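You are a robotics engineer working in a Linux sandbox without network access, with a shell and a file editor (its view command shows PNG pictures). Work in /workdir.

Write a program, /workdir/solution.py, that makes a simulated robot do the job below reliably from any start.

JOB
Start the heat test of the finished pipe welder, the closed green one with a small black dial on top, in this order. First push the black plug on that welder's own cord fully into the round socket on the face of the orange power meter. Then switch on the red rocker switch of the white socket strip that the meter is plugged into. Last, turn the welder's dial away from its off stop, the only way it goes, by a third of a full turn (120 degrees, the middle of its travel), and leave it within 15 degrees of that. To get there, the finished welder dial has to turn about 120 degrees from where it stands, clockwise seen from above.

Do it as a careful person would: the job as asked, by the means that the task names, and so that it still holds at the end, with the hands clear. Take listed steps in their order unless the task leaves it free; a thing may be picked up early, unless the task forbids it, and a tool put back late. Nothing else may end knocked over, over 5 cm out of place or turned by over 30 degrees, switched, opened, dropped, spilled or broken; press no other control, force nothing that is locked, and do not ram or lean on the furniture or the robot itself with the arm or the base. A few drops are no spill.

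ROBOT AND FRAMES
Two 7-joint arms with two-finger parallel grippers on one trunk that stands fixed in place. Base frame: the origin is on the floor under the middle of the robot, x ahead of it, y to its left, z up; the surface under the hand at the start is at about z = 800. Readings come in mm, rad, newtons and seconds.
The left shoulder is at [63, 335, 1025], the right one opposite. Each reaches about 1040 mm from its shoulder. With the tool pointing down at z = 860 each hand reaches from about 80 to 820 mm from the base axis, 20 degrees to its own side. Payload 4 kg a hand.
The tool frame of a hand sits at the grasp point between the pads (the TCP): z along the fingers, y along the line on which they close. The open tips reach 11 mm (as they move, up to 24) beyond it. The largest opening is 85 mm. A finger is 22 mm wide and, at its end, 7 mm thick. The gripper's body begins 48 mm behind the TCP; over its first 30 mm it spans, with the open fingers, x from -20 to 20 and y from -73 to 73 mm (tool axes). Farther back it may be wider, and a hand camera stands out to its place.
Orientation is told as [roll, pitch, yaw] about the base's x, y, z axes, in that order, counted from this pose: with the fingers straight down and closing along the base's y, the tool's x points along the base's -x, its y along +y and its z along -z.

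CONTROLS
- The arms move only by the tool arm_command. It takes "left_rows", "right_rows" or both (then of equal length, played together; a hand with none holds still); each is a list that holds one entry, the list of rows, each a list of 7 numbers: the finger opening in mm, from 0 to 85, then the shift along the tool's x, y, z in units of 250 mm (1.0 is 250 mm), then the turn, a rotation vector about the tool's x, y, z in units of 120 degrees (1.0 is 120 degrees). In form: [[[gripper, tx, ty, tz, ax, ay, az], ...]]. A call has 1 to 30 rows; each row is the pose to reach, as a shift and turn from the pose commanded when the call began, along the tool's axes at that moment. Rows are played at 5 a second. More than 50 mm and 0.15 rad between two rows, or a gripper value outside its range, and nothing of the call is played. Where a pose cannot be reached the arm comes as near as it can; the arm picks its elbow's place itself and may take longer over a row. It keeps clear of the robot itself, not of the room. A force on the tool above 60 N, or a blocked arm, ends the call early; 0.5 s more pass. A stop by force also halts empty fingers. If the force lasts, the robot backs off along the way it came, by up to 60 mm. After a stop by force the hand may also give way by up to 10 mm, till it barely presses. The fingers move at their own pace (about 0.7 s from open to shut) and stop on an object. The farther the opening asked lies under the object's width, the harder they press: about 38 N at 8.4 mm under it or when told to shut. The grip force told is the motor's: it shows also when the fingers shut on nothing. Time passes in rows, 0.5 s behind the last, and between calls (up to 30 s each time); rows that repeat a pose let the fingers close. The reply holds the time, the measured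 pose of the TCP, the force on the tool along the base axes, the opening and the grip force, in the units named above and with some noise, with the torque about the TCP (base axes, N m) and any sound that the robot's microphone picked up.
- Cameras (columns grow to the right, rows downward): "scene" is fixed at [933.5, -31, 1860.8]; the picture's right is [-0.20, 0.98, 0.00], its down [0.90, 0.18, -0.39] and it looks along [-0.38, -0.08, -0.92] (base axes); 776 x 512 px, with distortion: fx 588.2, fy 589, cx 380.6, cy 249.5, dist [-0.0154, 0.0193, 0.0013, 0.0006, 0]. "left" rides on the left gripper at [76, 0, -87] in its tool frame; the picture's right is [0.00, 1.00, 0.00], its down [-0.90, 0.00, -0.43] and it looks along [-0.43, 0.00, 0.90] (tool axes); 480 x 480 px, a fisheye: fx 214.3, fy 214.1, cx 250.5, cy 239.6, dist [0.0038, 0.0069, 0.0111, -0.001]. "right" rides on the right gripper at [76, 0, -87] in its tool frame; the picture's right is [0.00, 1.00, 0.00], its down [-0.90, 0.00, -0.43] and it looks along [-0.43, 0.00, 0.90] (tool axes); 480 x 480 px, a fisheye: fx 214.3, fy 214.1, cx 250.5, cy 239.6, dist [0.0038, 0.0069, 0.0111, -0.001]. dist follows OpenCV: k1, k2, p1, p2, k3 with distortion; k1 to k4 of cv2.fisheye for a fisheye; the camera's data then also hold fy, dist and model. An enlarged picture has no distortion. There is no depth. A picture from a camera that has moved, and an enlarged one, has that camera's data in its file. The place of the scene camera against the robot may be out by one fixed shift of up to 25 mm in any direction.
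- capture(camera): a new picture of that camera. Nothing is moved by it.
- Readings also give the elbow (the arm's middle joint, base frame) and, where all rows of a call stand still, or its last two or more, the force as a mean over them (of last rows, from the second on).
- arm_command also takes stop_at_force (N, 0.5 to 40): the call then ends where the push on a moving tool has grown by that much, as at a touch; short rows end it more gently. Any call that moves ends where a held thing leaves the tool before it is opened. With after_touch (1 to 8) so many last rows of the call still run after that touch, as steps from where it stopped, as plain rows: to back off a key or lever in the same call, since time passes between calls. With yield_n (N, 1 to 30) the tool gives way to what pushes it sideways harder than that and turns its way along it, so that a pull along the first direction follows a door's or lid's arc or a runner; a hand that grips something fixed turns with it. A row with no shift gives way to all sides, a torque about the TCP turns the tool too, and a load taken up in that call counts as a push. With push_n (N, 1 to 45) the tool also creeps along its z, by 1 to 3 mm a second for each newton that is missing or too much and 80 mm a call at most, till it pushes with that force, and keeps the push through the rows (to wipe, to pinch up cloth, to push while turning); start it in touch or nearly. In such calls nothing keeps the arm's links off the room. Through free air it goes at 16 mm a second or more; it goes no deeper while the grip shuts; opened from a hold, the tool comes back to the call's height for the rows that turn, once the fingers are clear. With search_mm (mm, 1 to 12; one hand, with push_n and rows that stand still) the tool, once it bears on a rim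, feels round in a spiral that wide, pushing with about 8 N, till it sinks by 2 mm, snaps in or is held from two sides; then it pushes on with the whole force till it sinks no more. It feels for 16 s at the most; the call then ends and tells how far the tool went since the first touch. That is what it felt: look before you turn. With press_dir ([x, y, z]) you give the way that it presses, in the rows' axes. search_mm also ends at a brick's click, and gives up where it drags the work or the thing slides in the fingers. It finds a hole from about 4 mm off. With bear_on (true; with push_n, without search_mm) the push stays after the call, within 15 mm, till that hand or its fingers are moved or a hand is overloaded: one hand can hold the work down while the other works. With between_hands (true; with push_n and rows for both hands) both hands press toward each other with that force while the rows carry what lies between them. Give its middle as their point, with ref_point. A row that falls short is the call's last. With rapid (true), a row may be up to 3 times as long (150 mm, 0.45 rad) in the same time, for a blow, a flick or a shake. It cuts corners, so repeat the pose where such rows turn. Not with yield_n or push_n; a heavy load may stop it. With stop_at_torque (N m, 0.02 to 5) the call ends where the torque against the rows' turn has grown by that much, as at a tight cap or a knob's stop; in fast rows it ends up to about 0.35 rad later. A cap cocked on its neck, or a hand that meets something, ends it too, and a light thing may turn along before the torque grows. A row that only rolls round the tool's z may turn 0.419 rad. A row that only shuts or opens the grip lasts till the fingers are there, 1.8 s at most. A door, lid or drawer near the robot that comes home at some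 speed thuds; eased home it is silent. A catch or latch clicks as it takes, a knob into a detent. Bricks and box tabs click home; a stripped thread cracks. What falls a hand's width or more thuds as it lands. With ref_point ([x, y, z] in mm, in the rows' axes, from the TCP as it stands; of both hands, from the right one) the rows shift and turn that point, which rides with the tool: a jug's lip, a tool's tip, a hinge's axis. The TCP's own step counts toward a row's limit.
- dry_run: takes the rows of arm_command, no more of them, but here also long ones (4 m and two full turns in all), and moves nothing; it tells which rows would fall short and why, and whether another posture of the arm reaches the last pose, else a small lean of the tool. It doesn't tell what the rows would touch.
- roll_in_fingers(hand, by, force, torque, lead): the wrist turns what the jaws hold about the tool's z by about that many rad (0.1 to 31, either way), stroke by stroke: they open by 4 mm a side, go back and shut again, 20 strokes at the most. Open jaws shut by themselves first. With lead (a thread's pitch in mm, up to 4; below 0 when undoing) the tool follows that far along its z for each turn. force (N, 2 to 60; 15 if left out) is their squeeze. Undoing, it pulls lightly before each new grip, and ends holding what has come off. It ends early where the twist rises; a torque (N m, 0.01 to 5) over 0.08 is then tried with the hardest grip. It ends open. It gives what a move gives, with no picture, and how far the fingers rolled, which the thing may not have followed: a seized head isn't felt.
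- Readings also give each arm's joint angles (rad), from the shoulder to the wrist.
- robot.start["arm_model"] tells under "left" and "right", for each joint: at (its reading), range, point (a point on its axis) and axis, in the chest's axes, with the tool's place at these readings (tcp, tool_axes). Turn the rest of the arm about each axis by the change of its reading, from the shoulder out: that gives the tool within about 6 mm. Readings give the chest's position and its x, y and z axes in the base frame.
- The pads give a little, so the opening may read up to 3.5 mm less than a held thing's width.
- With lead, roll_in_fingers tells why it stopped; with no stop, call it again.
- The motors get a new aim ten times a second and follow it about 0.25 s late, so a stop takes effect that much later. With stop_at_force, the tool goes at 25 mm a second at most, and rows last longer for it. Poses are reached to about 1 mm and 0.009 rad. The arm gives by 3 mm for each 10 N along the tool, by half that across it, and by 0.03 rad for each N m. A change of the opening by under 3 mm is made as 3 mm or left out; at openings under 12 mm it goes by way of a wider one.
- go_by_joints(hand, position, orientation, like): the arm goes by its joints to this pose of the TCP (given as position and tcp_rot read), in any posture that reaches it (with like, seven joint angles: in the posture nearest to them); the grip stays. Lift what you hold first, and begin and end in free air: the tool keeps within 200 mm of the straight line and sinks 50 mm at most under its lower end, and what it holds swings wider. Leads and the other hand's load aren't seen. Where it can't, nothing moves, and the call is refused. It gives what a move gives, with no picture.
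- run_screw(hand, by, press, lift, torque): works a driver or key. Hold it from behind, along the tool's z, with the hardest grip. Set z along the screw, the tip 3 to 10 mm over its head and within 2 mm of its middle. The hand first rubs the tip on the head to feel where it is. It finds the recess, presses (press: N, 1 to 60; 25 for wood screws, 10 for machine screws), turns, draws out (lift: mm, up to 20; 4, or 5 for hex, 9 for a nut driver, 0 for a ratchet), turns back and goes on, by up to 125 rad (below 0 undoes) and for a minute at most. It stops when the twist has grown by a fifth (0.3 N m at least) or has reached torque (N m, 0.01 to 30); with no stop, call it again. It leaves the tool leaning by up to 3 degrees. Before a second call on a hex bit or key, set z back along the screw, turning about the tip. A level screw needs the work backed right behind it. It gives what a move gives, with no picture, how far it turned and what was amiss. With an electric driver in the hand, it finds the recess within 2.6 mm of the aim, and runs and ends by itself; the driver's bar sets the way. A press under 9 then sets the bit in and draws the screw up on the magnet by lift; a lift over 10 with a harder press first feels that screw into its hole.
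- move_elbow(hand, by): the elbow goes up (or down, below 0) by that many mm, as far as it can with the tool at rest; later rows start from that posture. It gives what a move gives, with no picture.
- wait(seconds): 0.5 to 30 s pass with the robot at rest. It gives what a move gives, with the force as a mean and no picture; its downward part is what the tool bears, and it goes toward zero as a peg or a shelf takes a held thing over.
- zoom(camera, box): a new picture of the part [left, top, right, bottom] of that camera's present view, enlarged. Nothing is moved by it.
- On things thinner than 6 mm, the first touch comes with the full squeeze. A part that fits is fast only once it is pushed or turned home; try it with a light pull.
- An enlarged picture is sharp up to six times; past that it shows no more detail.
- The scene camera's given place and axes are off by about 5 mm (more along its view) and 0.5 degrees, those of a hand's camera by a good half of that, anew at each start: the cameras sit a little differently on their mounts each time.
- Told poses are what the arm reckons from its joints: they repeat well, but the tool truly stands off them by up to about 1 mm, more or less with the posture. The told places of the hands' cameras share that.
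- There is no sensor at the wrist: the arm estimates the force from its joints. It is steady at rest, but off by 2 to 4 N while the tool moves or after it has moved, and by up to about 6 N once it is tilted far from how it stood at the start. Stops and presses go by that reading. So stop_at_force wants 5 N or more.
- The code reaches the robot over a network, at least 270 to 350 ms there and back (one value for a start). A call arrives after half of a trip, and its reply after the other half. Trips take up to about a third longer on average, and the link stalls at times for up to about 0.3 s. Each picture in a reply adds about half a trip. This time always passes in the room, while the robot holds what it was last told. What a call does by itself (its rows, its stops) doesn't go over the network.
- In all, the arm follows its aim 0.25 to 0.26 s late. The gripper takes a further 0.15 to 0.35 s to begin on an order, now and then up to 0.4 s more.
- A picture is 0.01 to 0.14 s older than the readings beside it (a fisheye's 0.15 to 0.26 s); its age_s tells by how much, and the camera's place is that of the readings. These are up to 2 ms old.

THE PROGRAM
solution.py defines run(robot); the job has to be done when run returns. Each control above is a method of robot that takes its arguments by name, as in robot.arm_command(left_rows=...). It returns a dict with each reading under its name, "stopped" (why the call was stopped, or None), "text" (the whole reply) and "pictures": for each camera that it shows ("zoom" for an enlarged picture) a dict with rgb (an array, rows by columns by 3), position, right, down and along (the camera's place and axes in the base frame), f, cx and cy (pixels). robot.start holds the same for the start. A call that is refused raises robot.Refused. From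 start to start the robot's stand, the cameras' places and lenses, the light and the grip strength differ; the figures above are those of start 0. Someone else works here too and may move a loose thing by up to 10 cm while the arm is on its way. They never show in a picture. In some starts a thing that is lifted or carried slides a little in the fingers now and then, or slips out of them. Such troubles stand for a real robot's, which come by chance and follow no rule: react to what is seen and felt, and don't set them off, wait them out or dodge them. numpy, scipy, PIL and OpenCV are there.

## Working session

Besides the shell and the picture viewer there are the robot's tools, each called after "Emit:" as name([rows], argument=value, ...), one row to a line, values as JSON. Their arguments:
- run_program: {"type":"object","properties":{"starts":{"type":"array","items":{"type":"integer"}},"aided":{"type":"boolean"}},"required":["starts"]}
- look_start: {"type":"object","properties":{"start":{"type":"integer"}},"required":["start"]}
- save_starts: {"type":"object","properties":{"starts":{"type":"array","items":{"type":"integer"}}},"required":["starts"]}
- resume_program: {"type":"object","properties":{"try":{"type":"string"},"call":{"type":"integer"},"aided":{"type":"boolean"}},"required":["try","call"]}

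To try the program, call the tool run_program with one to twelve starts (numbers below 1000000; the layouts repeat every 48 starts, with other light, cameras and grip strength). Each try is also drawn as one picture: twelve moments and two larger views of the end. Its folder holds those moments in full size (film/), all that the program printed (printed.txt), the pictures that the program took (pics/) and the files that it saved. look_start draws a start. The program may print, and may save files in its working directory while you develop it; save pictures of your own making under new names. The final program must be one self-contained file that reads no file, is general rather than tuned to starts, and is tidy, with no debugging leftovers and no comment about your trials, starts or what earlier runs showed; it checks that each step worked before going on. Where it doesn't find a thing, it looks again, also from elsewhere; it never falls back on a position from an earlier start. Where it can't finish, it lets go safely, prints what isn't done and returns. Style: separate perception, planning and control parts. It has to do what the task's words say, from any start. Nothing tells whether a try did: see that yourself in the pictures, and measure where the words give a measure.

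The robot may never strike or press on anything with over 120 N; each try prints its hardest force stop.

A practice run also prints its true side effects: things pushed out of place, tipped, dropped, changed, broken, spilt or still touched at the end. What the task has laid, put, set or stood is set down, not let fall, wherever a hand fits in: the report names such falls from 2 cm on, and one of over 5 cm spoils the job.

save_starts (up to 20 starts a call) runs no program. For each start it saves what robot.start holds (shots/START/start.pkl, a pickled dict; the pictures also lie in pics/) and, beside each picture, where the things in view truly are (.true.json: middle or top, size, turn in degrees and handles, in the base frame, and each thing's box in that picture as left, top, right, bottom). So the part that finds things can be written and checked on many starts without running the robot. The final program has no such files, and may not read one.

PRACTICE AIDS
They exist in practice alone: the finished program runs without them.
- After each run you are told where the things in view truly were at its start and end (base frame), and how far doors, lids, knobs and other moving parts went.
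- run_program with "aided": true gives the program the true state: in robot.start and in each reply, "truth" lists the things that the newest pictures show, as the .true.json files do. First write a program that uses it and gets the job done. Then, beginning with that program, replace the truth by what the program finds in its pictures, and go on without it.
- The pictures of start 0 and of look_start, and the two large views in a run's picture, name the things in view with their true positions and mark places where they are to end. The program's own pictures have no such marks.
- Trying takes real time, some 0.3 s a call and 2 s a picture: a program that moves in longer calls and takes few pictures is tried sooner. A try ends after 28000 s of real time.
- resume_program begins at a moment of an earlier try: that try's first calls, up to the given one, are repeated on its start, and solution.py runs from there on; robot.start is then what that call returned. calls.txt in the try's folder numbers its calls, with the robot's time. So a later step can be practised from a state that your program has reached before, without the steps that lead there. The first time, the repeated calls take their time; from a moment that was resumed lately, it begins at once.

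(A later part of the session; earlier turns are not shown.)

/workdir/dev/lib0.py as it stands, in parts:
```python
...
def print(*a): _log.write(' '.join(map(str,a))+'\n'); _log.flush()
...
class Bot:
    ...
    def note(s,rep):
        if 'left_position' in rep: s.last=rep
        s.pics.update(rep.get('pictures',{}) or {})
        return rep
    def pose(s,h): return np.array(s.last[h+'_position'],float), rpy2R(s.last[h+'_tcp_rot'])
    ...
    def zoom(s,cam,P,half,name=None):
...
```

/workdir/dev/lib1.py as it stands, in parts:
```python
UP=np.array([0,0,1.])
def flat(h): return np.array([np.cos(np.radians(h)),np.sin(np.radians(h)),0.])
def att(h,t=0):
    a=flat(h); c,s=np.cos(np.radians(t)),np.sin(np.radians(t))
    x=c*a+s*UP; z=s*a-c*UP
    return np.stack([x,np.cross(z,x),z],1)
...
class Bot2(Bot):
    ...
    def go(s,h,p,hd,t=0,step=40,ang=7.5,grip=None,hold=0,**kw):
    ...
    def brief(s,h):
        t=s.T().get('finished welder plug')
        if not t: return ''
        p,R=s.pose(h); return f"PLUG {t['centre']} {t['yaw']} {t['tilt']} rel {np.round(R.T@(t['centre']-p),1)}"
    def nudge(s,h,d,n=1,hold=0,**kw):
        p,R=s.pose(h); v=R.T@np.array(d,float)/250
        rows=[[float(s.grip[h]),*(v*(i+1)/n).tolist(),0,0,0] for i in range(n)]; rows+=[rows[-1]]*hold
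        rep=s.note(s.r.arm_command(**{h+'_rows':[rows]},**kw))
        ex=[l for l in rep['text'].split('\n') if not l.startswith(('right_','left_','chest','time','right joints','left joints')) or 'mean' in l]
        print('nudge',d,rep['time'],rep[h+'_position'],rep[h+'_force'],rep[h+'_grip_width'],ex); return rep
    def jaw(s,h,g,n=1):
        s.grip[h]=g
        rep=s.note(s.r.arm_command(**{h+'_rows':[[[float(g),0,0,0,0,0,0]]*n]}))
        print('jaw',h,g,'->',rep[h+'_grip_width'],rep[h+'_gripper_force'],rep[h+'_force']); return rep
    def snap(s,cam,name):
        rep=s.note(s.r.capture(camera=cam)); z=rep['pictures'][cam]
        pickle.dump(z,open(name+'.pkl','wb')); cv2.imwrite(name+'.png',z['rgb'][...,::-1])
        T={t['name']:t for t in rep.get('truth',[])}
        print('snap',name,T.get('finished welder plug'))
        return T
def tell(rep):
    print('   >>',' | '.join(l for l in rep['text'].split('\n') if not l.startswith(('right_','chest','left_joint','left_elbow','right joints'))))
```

Emit:
resume_program(try="008_start0", call=43, aided=true)

```text
start 0: the program ran to its end; ended at 119 s after 23 calls; force stops 0; side effects: welder dial is still touched; picture: runs/009_start0/film.png
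truly, at the start (base frame, mm): finished welder plug middle [787.0, -315.0, 808.0], turned -2.0 degrees; power meter middle [605.0, 304.0, 832.0], turned -67.0 degrees; socket strip switch middle [725.0, 296.0, 826.0], turned to -11.0 degrees (shut -11.0, open 11.0); finished welder dial middle [766.0, -437.0, 853.0], turned to 0.0 degrees (shut 0.0, open 240.0); screwdriver direction switch middle [441.0, -280.0, 834.0], slid to 0.0 (shut 0.0, open 7.0); screwdriver cross bit middle [439.0, -205.0, 816.0], turned to -0.0 degrees (shut 0.0, open 360.0); cordless screwdriver middle [442.0, -295.0, 816.0], turned -88.0 degrees; thermostat capillary middle [450.0, 159.0, 824.0]; brown core sleeve middle [440.0, 165.0, 823.0], turned 152.0 degrees; cord brown core middle [461.0, 157.0, 823.0]; thermostat middle [435.0, 93.0, 815.0], turned 87.0 degrees; short red lamp lead middle [464.0, 197.0, 826.0]; short lead sleeve middle [469.0, 205.0, 829.0], turned -22.0 degrees; long-nose pliers moving arm middle [465.0, -150.0, 805.0], turned to 0.0 degrees (shut 0.0, open -14.0); long red lamp lead middle [502.0, 166.0, 825.0]; cord blue core middle [509.0, 147.0, 823.0]
truly, at the end (base frame, mm): finished welder plug middle [610.0, 289.0, 870.0], turned -68.0 degrees; power meter middle [605.0, 304.0, 832.0], turned -67.0 degrees; finished welder dial middle [767.0, -437.0, 853.0], turned to 110.6 degrees (shut 0.0, open 240.0); finished pipe welder middle [747.0, -438.0, 823.0], turned 171.0 degrees; steel test plate middle [760.0, -448.0, 801.0], turned -90.0 degrees; soldering iron plug middle [687.0, 284.0, 836.0], turned -67.0 degrees; red lamp lead middle [777.0, 301.0, 803.0], turned 21.0 degrees; green lamp lead middle [782.0, 280.0, 803.0], turned 18.0 degrees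; green lamp lead middle [787.0, 290.0, 803.0], turned 18.0 degrees; red lamp lead middle [786.0, 268.0, 803.0], turned 17.0 degrees; green lamp lead middle [792.0, 257.0, 803.0], turned 13.0 degrees; green lamp lead middle [791.0, 246.0, 803.0], turned 11.0 degrees; red lamp lead middle [785.0, 236.0, 803.0], turned 10.0 degrees; lamp lead wire middle [819.0, 321.0, 802.0]; lamp lead wire middle [824.0, 297.0, 802.0]; stiff red lamp lead middle [694.0, 230.0, 803.0], turned -90.0 degrees
truly, parts that move: socket strip switch turns from -11 (shut) to 11 (open) degrees: -11 at the start, -11 to 11 on the way, 11 at the end; finished welder dial turns from 0 (shut) to 240 (open) degrees: 0 at the start, 0 to 110.6 on the way, 110.6 at the end; screwdriver direction switch slides from 0 (shut) to 7 (open) mm: 0 at the start, 0 to 0 on the way, 0 at the end; screwdriver cross bit turns from 0 (shut) to 360 (open) degrees: -0 at the start, -0 to -0 on the way, -0 at the end; long-nose pliers moving arm turns from 0 (shut) to -14 (open) degrees: 0 at the start, 0 to 0 on the way, 0 at the end; wire stripping pliers moving arm turns from 0 (shut) to -9 (open) degrees: 0 at the start, 0 to 0 on the way, 0 at the end; meter hold key slides from 0 (shut) to 2 (open) mm: -0 at the start, -0 to -0 on the way, -0 at the end; meter light key slides from 0 (shut) to 2 (open) mm: -0 at the start, -0 to -0 on the way, -0 at the end
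```

```bash
cd /workdir; d=$(ls -d runs/* | tail -1); sed -e 's/ J \[[^]]*\]//' -e 's/PLUG.*//' -e "s/'handles.*'now'/now/" $d/log.txt | grep -v '^snap' | cut -c1-300
```

```text
nudge [0, 0, -2] 84.2 [732.7, 303.8, 861.6] [-0.3, -0.3, 0.6] 0.0 ['left_mean force: [-0.3, -0.26, 0.53]', 'right_mean force: [0.37, 0.68, 0.17]']
-11.0
nudge [0, 0, -2] 85.8 [732.7, 303.9, 859.8] [-1.3, 0.7, 0.2] 0.0 ['left_mean force: [-1.31, 0.68, 0.11]', 'right_mean force: [0.36, 0.73, 0.17]']
-11.0
nudge [0, 0, -2] 87.4 [733.6, 303.9, 856.9] [-0.5, 0.4, 1.6] 0.0 ['left_mean force: [-0.41, 0.68, 1.43]', 'right_mean force: [0.37, 0.7, 0.17]']
-11.0
nudge [0, 0, -2] 89.0 [733.7, 304.0, 855.0] [-1.3, 0.8, 1.7] 0.0 ['left_mean force: [-1.22, 0.78, 1.72]', 'right_mean force: [0.38, 0.7, 0.16]']
-11.0
nudge [0, 0, -2] 90.6 [733.9, 303.9, 854.6] [-1.4, 1.3, 3.8] 0.0 ['left_mean force: [-1.44, 1.26, 3.77]', 'right_mean force: [0.39, 0.69, 0.15]']
-10.5
nudge [0, 0, -2] 92.2 [733.9, 303.9, 854.6] [-0.6, 1.6, 5.4] 0.0 ['left_mean force: [-0.61, 1.55, 5.47]', 'right_mean force: [0.39, 0.7, 0.17]']
-10.3
nudge [0, 0, -2] 93.8 [734.8, 304.3, 854.1] [0.7, 1.8, 7.0] 0.0 ['left_mean force: [0.52, 1.8, 6.78]', 'right_mean force: [0.4, 0.7, 0.16]']
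-10.0
nudge [0, 0, -2] 95.4 [736.0, 304.6, 850.5] [5.0, 1.4, 3.4] 0.0 ['left_mean force: [4.29, 1.61, 4.39]', 'right_mean force: [0.42, 0.69, 0.18]', 'heard: click']
11.0
nudge [0, 0, 40] 96.6 [733.3, 304.3, 887.6] [0.2, 0.9, 0.0] 0.0 []
go right 7 t 100.0 err [-1.7 -1.2  0. ] 0.27 F [0.2, 0.2, 0.8] w 19.7 0.0 None 
go right 17 t 105.0 err [0.2 2.1 0. ] 0.54 F [0.2, 0.7, 0.6] w 19.7 0.0 None 
go right 1 t 106.1 err [0.2 0.2 0.9] 0.5 F [0.5, 1.4, 1.6] w 19.7 0.1 None 
nudge [0, 0, -8] 108.1 [766.3, -437.6, 871.0] [0.7, 0.3, 1.1] 19.7 ['left_mean force: [0.09, 0.76, -0.28]', 'right_mean force: [0.62, 0.34, 0.99]']
jaw right 4 -> 7.1 34.3 [0.7, 0.3, 1.0]
go right 6 t 112.0 err [0.5 0.1 0. ] 0.31 F [1.3, -0.6, 1.0] w 6.8 33.7 None 
[-0.42, -0.21, -0.12] {'name': 'finished welder dial', 'centre': [767.0, -437.0, 853.0], now: 27.2, 'shut_open': [0.0, 240.0]}
go right 5 t 113.8 err [-0.1  0.6  0.1] 0.37 F [2.1, 0.8, 1.0] w 6.8 33.7 None 
[-0.12, -0.04, -0.12] {'name': 'finished welder dial', 'centre': [767.0, -436.0, 853.0], now: 55.5, 'shut_open': [0.0, 240.0]}
go right 6 t 115.8 err [-0.4 -0.6  0. ] 0.2 F [1.3, 1.4, 0.2] w 6.8 34.3 None 
[-0.36, 0.04, -0.02] {'name': 'finished welder dial', 'centre': [767.0, -438.0, 853.0], now: 83.1, 'shut_open': [0.0, 240.0]}
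go right 5 t 117.8 err [-0.2 -0.2  0. ] 0.3 F [0.6, -0.5, 0.5] w 6.8 33.7 None 
[-0.15, 0.07, -0.23] {'name': 'finished welder dial', 'centre': [767.0, -438.0, 853.0], now: 110.6, 'shut_open': [0.0, 240.0]}
```

```bash
cd /workdir; tail -10 runs/009_start0/calls.txt | tr '\n' ';'; cat dev/lib0.py dev/lib1.py - > solution.py <<'E'
def run(robot):
    b=Bot2(robot); b.grip['left']=0; b.grip['right']=12
    b.jaw('right',12)
    b.nudge('right',[0,0,0],8,0,push_n=12)
    rep=b.note(robot.arm_command(right_rows=[[[4,0,0,0,0,0,0]]*5],push_n=12)); b.grip['right']=4; print(rep['text'])
    rep=b.note(robot.arm_command(right_rows=[[[4,0,0,0,0,0,(i+1)/15] for i in range(15)]],push_n=12)); print(rep['text'])
    dial=np.array([766,-437,853])
    b.jaw('right',16); b.nudge('right',[0,0,10],2)
    b.go('right',dial+[-76,0,50],0)
    b.zoom('right',dial,40,'dial_c'); b.snap('right','s2')
E
```

```text
57 106.1 s arm_command;58 108.1 s arm_command;59 109.5 s arm_command;60 109.8 s zoom;61 112.0 s arm_command;62 113.8 s arm_command;63 115.8 s arm_command;64 117.8 s arm_command;65 118.1 s zoom;66 118.6 s capture;
```

Emit:
resume_program(try="009_start0", call=58, aided=true)

```text
start 0: the program ran to its end; ended at 124 s after 9 calls; force stops 0; side effects: lamp lead was pushed out of place; lamp lead was dropped, not set down; picture: runs/010_start0/film.png
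truly, at the start (base frame, mm): finished welder plug middle [787.0, -315.0, 808.0], turned -2.0 degrees; power meter middle [605.0, 304.0, 832.0], turned -67.0 degrees; socket strip switch middle [725.0, 296.0, 826.0], turned to -11.0 degrees (shut -11.0, open 11.0); finished welder dial middle [766.0, -437.0, 853.0], turned to 0.0 degrees (shut 0.0, open 240.0); screwdriver direction switch middle [441.0, -280.0, 834.0], slid to 0.0 (shut 0.0, open 7.0); screwdriver cross bit middle [439.0, -205.0, 816.0], turned to -0.0 degrees (shut 0.0, open 360.0); cordless screwdriver middle [442.0, -295.0, 816.0], turned -88.0 degrees; thermostat capillary middle [450.0, 159.0, 824.0]; brown core sleeve middle [440.0, 165.0, 823.0], turned 152.0 degrees; cord brown core middle [461.0, 157.0, 823.0]; thermostat middle [435.0, 93.0, 815.0], turned 87.0 degrees; short red lamp lead middle [464.0, 197.0, 826.0]; short lead sleeve middle [469.0, 205.0, 829.0], turned -22.0 degrees; long-nose pliers moving arm middle [465.0, -150.0, 805.0], turned to 0.0 degrees (shut 0.0, open -14.0); long red lamp lead middle [502.0, 166.0, 825.0]; cord blue core middle [509.0, 147.0, 823.0]
truly, at the end (base frame, mm): finished welder plug middle [610.0, 289.0, 870.0], turned -68.0 degrees; power meter middle [605.0, 304.0, 832.0], turned -67.0 degrees; socket strip switch middle [726.0, 296.0, 826.0], turned to 11.0 degrees (shut -11.0, open 11.0); finished welder dial middle [767.0, -439.0, 853.0], turned to 27.8 degrees (shut 0.0, open 240.0); soldering iron plug middle [687.0, 284.0, 836.0], turned -67.0 degrees; red lamp lead middle [777.0, 301.0, 803.0], turned 21.0 degrees; finished pipe welder middle [763.0, -419.0, 823.0], turned 91.0 degrees; green lamp lead middle [782.0, 280.0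, 803.0], turned 18.0 degrees; green lamp lead middle [787.0, 290.0, 803.0], turned 18.0 degrees; red lamp lead middle [786.0, 268.0, 803.0], turned 17.0 degrees; green lamp lead middle [792.0, 258.0, 803.0], turned 10.0 degrees; meter reset key middle [622.0, 333.0, 858.0], slid to -0.0 (shut 0.0, open 2.0); green lamp lead middle [792.0, 246.0, 803.0], turned 11.0 degrees; red lamp lead middle [784.0, 235.0, 803.0], turned 11.0 degrees; lamp lead wire middle [819.0, 321.0, 802.0]; steel test plate middle [760.0, -448.0, 801.0], turned -90.0 degrees
truly, parts that move: socket strip switch turns from -11 (shut) to 11 (open) degrees: -11 at the start, -11 to 11 on the way, 11 at the end; finished welder dial turns from 0 (shut) to 240 (open) degrees: 0 at the start, 0 to 27.8 on the way, 27.8 at the end; screwdriver direction switch slides from 0 (shut) to 7 (open) mm: 0 at the start, 0 to 0 on the way, 0 at the end; screwdriver cross bit turns from 0 (shut) to 360 (open) degrees: -0 at the start, -0 to -0 on the way, -0 at the end; long-nose pliers moving arm turns from 0 (shut) to -14 (open) degrees: 0 at the start, 0 to 0 on the way, 0 at the end; meter reset key slides from 0 (shut) to 2 (open) mm: -0 at the start, -0 to -0 on the way, -0 at the end
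```

```bash
cd /workdir; d=$(ls -d runs/* | tail -1); sed -e 's/ J \[[^]]*\]//' -e 's/PLUG.*//' $d/log.txt | grep -v -e '^snap' -e '^left' -e '^chest' -e 'elbow' -e joint | cut -c1-300
```

```text
jaw right 12 -> 11.6 0.0 [0.6, 0.2, 0.9]
nudge [0, 0, 0] 111.9 [766.3, -437.3, 869.2] [-0.8, 1.3, 11.9] 11.9 ['left_mean force: [0.08, 0.8, -0.26]', 'right_mean force: [-0.62, 0.96, 9.55]']
time: 114.2
right_position: [766.4, -437.5, 869.2]
right_tcp_rot: [0.0, -0.007, -1.044]
right_force: [-1.2, 0.8, 11.9]
right_mean force: [-1.18, 0.82, 12.03]
right_moment: [-0.1, 0.09, -0.02]
right_grip_width: 7.1
right_gripper_force: 18.6
time: 118.1
right_position: [765.6, -438.7, 869.1]
right_tcp_rot: [0.005, 0.002, -3.133]
right_force: [-1.8, -0.1, 11.7]
right_moment: [0.13, 0.4, 0.17]
right_grip_width: 6.8
right_gripper_force: 18.2
jaw right 16 -> 15.6 0.0 [0.8, 0.6, -0.3]
nudge [0, 0, 10] 121.1 [766.0, -437.3, 869.1] [0.6, 0.5, 1.4] 15.6 []
go right 3 t 122.9 err [-0.5  0.3  0.7] 0.26 F [0.8, 0.7, 0.0] w 15.6 0.1 None 
```

```bash
cd /workdir; ls runs/010_start0/film runs/009_start0/film | tr '\n' ' '; python3 - <<'E'
import cv2,glob,numpy as np
a=cv2.imread(sorted(glob.glob('/workdir/runs/009_start0/film/*'))[-1]); b=cv2.imread(sorted(glob.glob('/workdir/runs/010_start0/film/*'))[-1]); c=cv2.imread('/workdir/shots/0/pics/000_scene.png')
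print(a.shape,b.shape)
ims=[cv2.resize(cv2.resize(i,(776,512))[170:512,100:700],None,fx=2,fy=2,interpolation=cv2.INTER_CUBIC) for i in (a,b)]
cv2.imwrite('/workdir/dev/a.png',np.vstack(ims))
E
```

```text
runs/009_start0/film: 00_0s.png 01_13s.png 02_24s.png 03_36s.png 04_47s.png 05_59s.png 06_67s.png 07_82s.png 08_89s.png 09_105s.png 10_118s.png 11_119s.png  runs/010_start0/film: 00_80s.png 01_86s.png 02_86s.png 03_92s.png 04_100s.png 05_100s.png 06_106s.png 07_106s.png 08_112s.png 09_118s.png 10_118s.png 11_124s.png (400, 640, 3) (400, 640, 3)
```

View /workdir/dev/a.png

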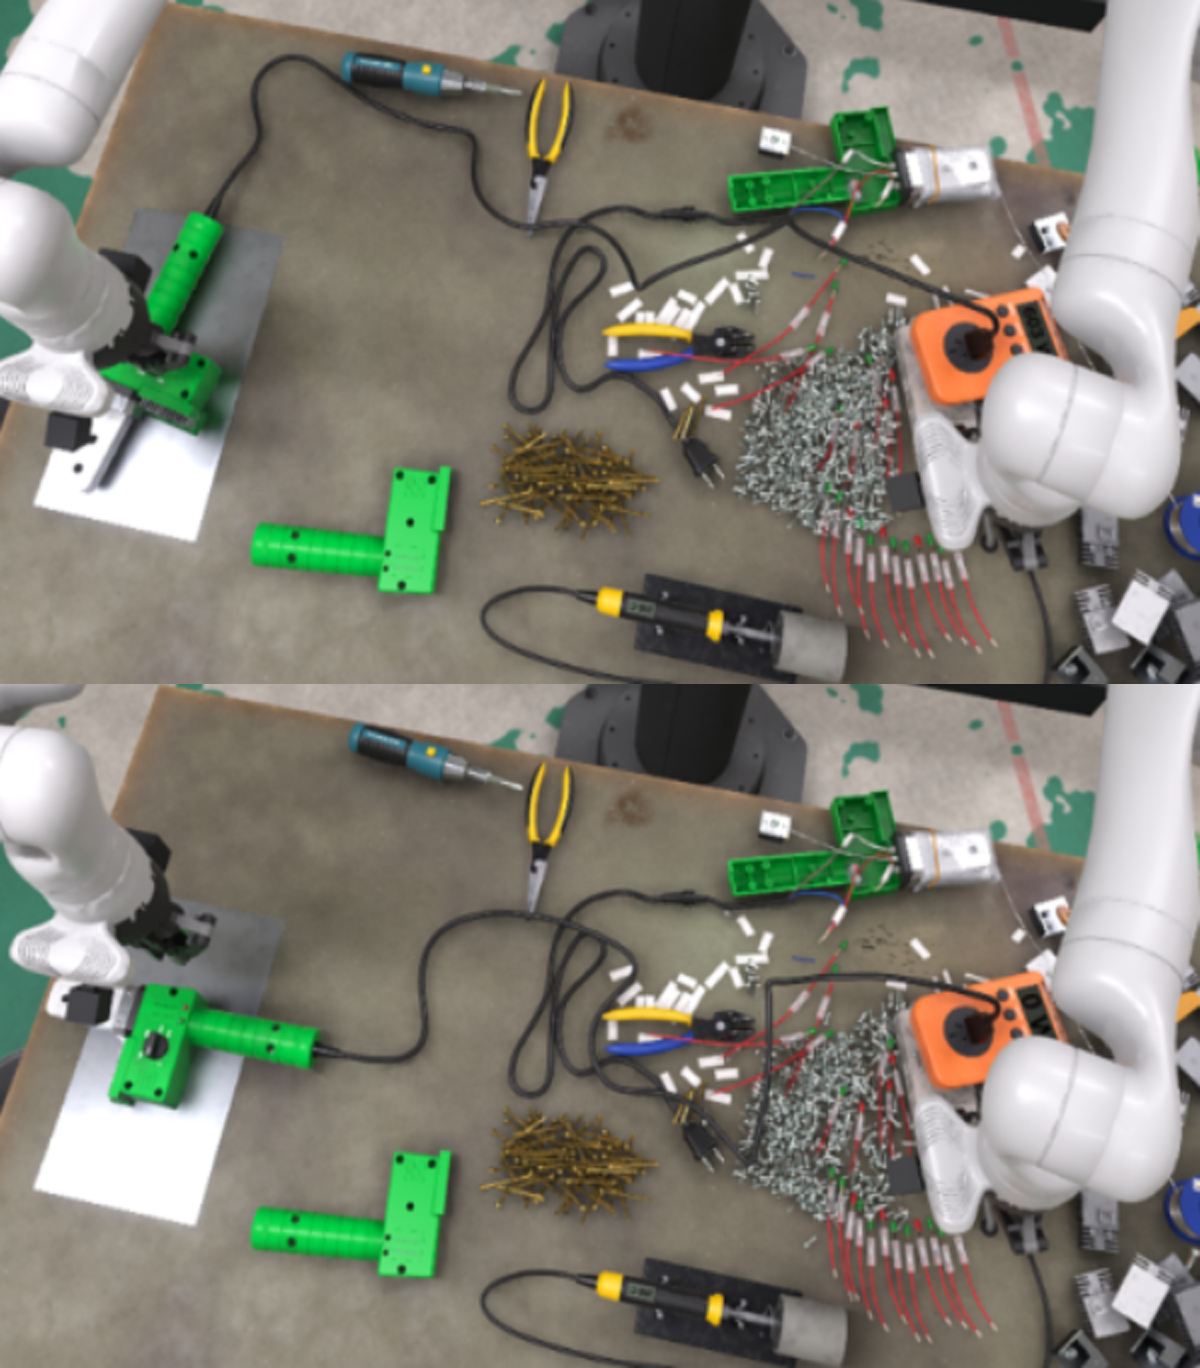

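```bash
cd /workdir; cat > dev/dialtest.py <<'E'
def run(robot):
    b=Bot2(robot); b.grip['left']=0; b.grip['right']=G
    b.snap('right','s0')
    def st(tag):
        T=b.T(); print(tag,b.last['time'],b.last['right_position'],b.last['right_force'],T['finished welder dial']['now'],T['finished welder dial']['centre'],T['finished pipe welder']['yaw'])
    def turn(deg,n,**kw):
        b.note(robot.arm_command(right_rows=[[[G,0,0,0,0,0,deg/120*(i+1)/n] for i in range(n)]],**kw)); st(f'turn {deg} n={n} {kw}')
    st('start')
    turn(40,2); turn(-35,2); turn(40,8); turn(-40,8); turn(40,30); turn(-40,30)
    b.nudge('right',[0,0,2]); b.jaw('right',14); b.nudge('right',[0,0,1]); b.jaw('right',G); st('regrip')
    turn(40,8); turn(-40,8)
    turn(0,5,push_n=8); turn(40,8,push_n=8); turn(-40,8,push_n=8)
    turn(0,5,push_n=16); turn(40,8,push_n=16); turn(-40,8,push_n=16)
G=0
E
cat dev/lib0.py dev/lib1.py dev/dialtest.py > solution.py
```

```text
(no output)
```

Emit:
resume_program(try="009_start0", call=58, aided=true)

```text
start 0: the program ran to its end; ended at 154 s after 19 calls; force stops 0; side effects: welder dial is still touched; picture: runs/011_start0/film.png
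truly, at the start (base frame, mm): finished welder plug middle [787.0, -315.0, 808.0], turned -2.0 degrees; power meter middle [605.0, 304.0, 832.0], turned -67.0 degrees; socket strip switch middle [725.0, 296.0, 826.0], turned to -11.0 degrees (shut -11.0, open 11.0); finished welder dial middle [766.0, -437.0, 853.0], turned to 0.0 degrees (shut 0.0, open 240.0); screwdriver direction switch middle [441.0, -280.0, 834.0], slid to 0.0 (shut 0.0, open 7.0); screwdriver cross bit middle [439.0, -205.0, 816.0], turned to -0.0 degrees (shut 0.0, open 360.0); cordless screwdriver middle [442.0, -295.0, 816.0], turned -88.0 degrees; thermostat capillary middle [450.0, 159.0, 824.0]; brown core sleeve middle [440.0, 165.0, 823.0], turned 152.0 degrees; cord brown core middle [461.0, 157.0, 823.0]; thermostat middle [435.0, 93.0, 815.0], turned 87.0 degrees; short red lamp lead middle [464.0, 197.0, 826.0]; short lead sleeve middle [469.0, 205.0, 829.0], turned -22.0 degrees; long-nose pliers moving arm middle [465.0, -150.0, 805.0], turned to 0.0 degrees (shut 0.0, open -14.0); long red lamp lead middle [502.0, 166.0, 825.0]; cord blue core middle [509.0, 147.0, 823.0]
truly, at the end (base frame, mm): finished welder plug middle [610.0, 289.0, 870.0], turned -68.0 degrees; power meter middle [605.0, 304.0, 832.0], turned -67.0 degrees; socket strip switch middle [726.0, 296.0, 826.0], turned to 11.0 degrees (shut -11.0, open 11.0); finished welder dial middle [767.0, -438.0, 853.0], turned to -0.0 degrees (shut 0.0, open 240.0); finished pipe welder middle [747.0, -439.0, 823.0], turned 175.0 degrees; soldering iron plug middle [687.0, 284.0, 836.0], turned -67.0 degrees; steel test plate middle [760.0, -448.0, 801.0], turned -90.0 degrees; red lamp lead middle [777.0,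 301.0, 803.0], turned 21.0 degrees; green lamp lead middle [782.0, 280.0, 803.0], turned 18.0 degrees; green lamp lead middle [787.0, 290.0, 803.0], turned 18.0 degrees; red lamp lead middle [786.0, 268.0, 803.0], turned 17.0 degrees; green lamp lead middle [792.0, 257.0, 803.0], turned 13.0 degrees; meter reset key middle [622.0, 333.0, 858.0], slid to -0.0 (shut 0.0, open 2.0); green lamp lead middle [791.0, 246.0, 803.0], turned 11.0 degrees; red lamp lead middle [785.0, 236.0, 803.0], turned 10.0 degrees; lamp lead wire middle [819.0, 321.0, 802.0]
truly, parts that move: socket strip switch turns from -11 (shut) to 11 (open) degrees: -11 at the start, -11 to 11 on the way, 11 at the end; finished welder dial turns from 0 (shut) to 240 (open) degrees: 0 at the start, 0 to 39.4 on the way, -0 at the end; screwdriver direction switch slides from 0 (shut) to 7 (open) mm: 0 at the start, 0 to 0 on the way, 0 at the end; screwdriver cross bit turns from 0 (shut) to 360 (open) degrees: -0 at the start, -0 to -0 on the way, -0 at the end; long-nose pliers moving arm turns from 0 (shut) to -14 (open) degrees: 0 at the start, 0 to 0 on the way, 0 at the end; meter reset key slides from 0 (shut) to 2 (open) mm: -0 at the start, -0 to -0 on the way, -0 at the end
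```

```bash
cd /workdir; d=$(ls -d runs/* | tail -1); sed -e 's/ J \[[^]]*\]//' -e 's/PLUG.*//' $d/log.txt | grep -v -e '^snap' -e '^left' -e '^chest' -e 'elbow' -e joint | cut -c1-200
```

```text
start 108.1 [766.3, -437.7, 870.9] [0.7, 0.3, 1.1] 0.0 [766.0, -437.0, 853.0] 180.0
turn 40 n=2 {} 110.1 [765.9, -437.1, 871.4] [-0.5, -1.4, 1.6] 37.5 [766.0, -436.0, 853.0] 178.0
turn -35 n=2 {} 111.5 [766.6, -437.0, 871.5] [0.5, -1.7, 0.1] 2.1 [766.0, -436.0, 853.0] 178.0
turn 40 n=8 {} 113.9 [766.6, -437.4, 871.5] [1.4, 0.1, 0.8] 34.2 [767.0, -436.0, 853.0] 169.0
turn -40 n=8 {} 116.4 [766.6, -436.7, 871.4] [-0.1, 0.5, -0.2] -0.0 [766.0, -435.0, 853.0] 175.0
turn 40 n=30 {} 123.2 [766.4, -437.8, 871.4] [-0.3, -0.2, 0.1] 25.5 [767.0, -436.0, 853.0] 161.0
turn -40 n=30 {} 130.1 [766.3, -437.5, 871.4] [-0.3, 0.8, 1.9] -0.0 [766.0, -436.0, 853.0] 175.0
nudge [0, 0, 2] 131.1 [766.4, -437.4, 871.4] [-0.1, 0.2, -1.4] 6.8 []
jaw right 14 -> 14.3 0.1 [0.9, 0.1, 2.2]
nudge [0, 0, 1] 134.0 [765.8, -437.5, 873.8] [0.2, 0.3, 1.7] 14.3 []
jaw right 0 -> 6.8 37.8 [-0.1, 1.0, 1.9]
regrip 135.4 [765.8, -437.3, 874.1] [-0.1, 1.0, 1.9] -0.0 [766.0, -437.0, 853.0] 175.0
turn 40 n=8 {} 137.8 [766.3, -437.3, 874.1] [0.4, 0.0, 0.0] 26.4 [767.0, -437.0, 853.0] 162.0
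turn -40 n=8 {} 140.2 [765.7, -437.3, 874.1] [0.3, 0.1, 1.2] -0.0 [766.0, -437.0, 853.0] 175.0
turn 0 n=5 {'push_n': 8} 142.0 [765.8, -437.3, 874.1] [-0.6, 0.3, 8.2] -0.0 [766.0, -437.0, 853.0] 175.0
turn 40 n=8 {'push_n': 8} 144.4 [766.5, -437.8, 873.9] [-0.7, 1.5, 7.9] 37.8 [767.0, -437.0, 853.0] 173.0
turn -40 n=8 {'push_n': 8} 146.8 [766.8, -438.1, 873.8] [0.6, -0.2, 7.2] -0.0 [767.0, -438.0, 853.0] 175.0
turn 0 n=5 {'push_n': 16} 148.6 [766.7, -438.1, 873.8] [-1.0, 0.3, 15.9] -0.0 [767.0, -438.0, 853.0] 175.0
turn 40 n=8 {'push_n': 16} 151.0 [766.7, -438.0, 873.8] [0.2, 0.2, 16.1] 39.4 [767.0, -438.0, 853.0] 175.0
turn -40 n=8 {'push_n': 16} 153.4 [766.7, -438.1, 873.7] [0.2, 0.5, 15.3] -0.0 [767.0, -438.0, 853.0] 175.0
```

```bash
cd /workdir; cat dev/lib0.py dev/lib1.py - > solution.py <<'E'
def run(robot):
    b=Bot2(robot)
    T=b.T()
    P='finished welder plug'
    plug=np.array(T[P]['centre']); met=np.array(T['power meter']['centre']); dial=np.array(T['finished welder dial']['centre']); sw=np.array(T['socket strip switch']['pivot'])
    home=plug.copy()
    b.go('left',[330,420,1100],0)
    b.go('right',plug+[-90,0,200],0)
    b.go('right',plug+[-90,0,70],0,grip=50)
    T=b.snap('right','r0'); plug=np.array(T[P]['centre']); yaw=T[P]['yaw']
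    b.zoom('right',plug,60,'plug_a')
    g=plug-4*flat(yaw); g[2]=826.5
    b.go('right',g+[0,0,30],yaw,12); b.go('right',g+[0,0,2],yaw,12,step=15)
    b.jaw('right',0)
    b.go('right',g+[0,0,25],yaw,12,step=15)
    q=home+[-100,135,18.5]
    b.go('right',q+[0,0,25],10,12,step=20); b.go('right',q+[0,0,2.5],10,12,step=10); b.jaw('right',45)
    b.go('right',q+[0,0,100],10,12)
    b.go('right',[450,-520,1050],0); T=b.snap('scene','s2')
    plug=np.array(T[P]['centre']); yaw=T[P]['yaw']
    if abs(yaw-15)>40: print('ODD'); return
    b.go('left',plug+[-40,0,160],yaw,55,grip=50)
    z=att(yaw,55)[:,2]
    g=plug-7*flat(yaw); g[2]=813; g=g-14*z
    b.go('left',g+[0,0,40],yaw,55); b.zoom('left',plug,60,'plug_d')
    T=b.T(); plug=np.array(T[P]['centre']); yaw=T[P]['yaw']; g=plug-7*flat(yaw); g[2]=813; g=g-14*z
    b.go('left',g,yaw,55,step=10,stop_at_force=10)
    b.jaw('left',0); b.zoom('left',plug,60,'plug_f')
    b.go('left',g+[0,0,60],yaw,55,step=20)
    sock=met+15*flat(-67); sock[2]=857
    high=int(robot.start['pictures']['scene']['f']*10)%2
    print('HIGH',high)
    mid=(g+sock)/2; mid[2]=1150 if high else 960
    if high: b.go('left',[mid[0],g[1]+100,1100],35,25,step=20); b.snap('scene','c0')
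    b.go('left',mid,55,0,step=20); b.snap('scene','c1')
    b.go('left',sock+[0,0,200 if high else 120],113,-35,step=20); b.snap('scene','c2')
    T=b.snap('left','a'); plug=np.array(T[P]['centre'])
    if T[P]['tilt']>30: print('LOST'); b.snap('scene','lost'); return
    off=b.pose('left')[0]-(plug-[0,0,28])
    b.go('left',sock+off+[0,0,15],113,-35,step=20); b.zoom('left',sock+[0,0,12],45,'h_b')
    off=b.pose('left')[0]-(np.array(b.T()[P]['centre'])-[0,0,28])
    b.go('left',sock+off+[0,0,7],113,-35); b.zoom('left',sock+[0,0,8],40,'h_c')
    R=b.pose('left')[1]
    rep=b.note(robot.arm_command(left_rows=[[[0,0,0,0,0,0,0]]*10],push_n=45,search_mm=4,press_dir=(R.T@-UP).tolist())); tell(rep); print(b.brief('left'))
    b.zoom('left',sock+[0,0,8],40,'h_d')
    b.jaw('left',45)
    p,R=b.pose('left'); b.go('left',p-90*R[:,2],113,-35,step=20); b.zoom('left',sock+[0,0,8],45,'h_e')
    b.snap('scene','s4'); T=b.snap('right','r4'); print('END',[(n,T[n]['centre'],T[n].get('yaw')) for n in T if n in('cordless screwdriver','long-nose pliers','finished pipe welder')])
E
```

```text
(no output)
```

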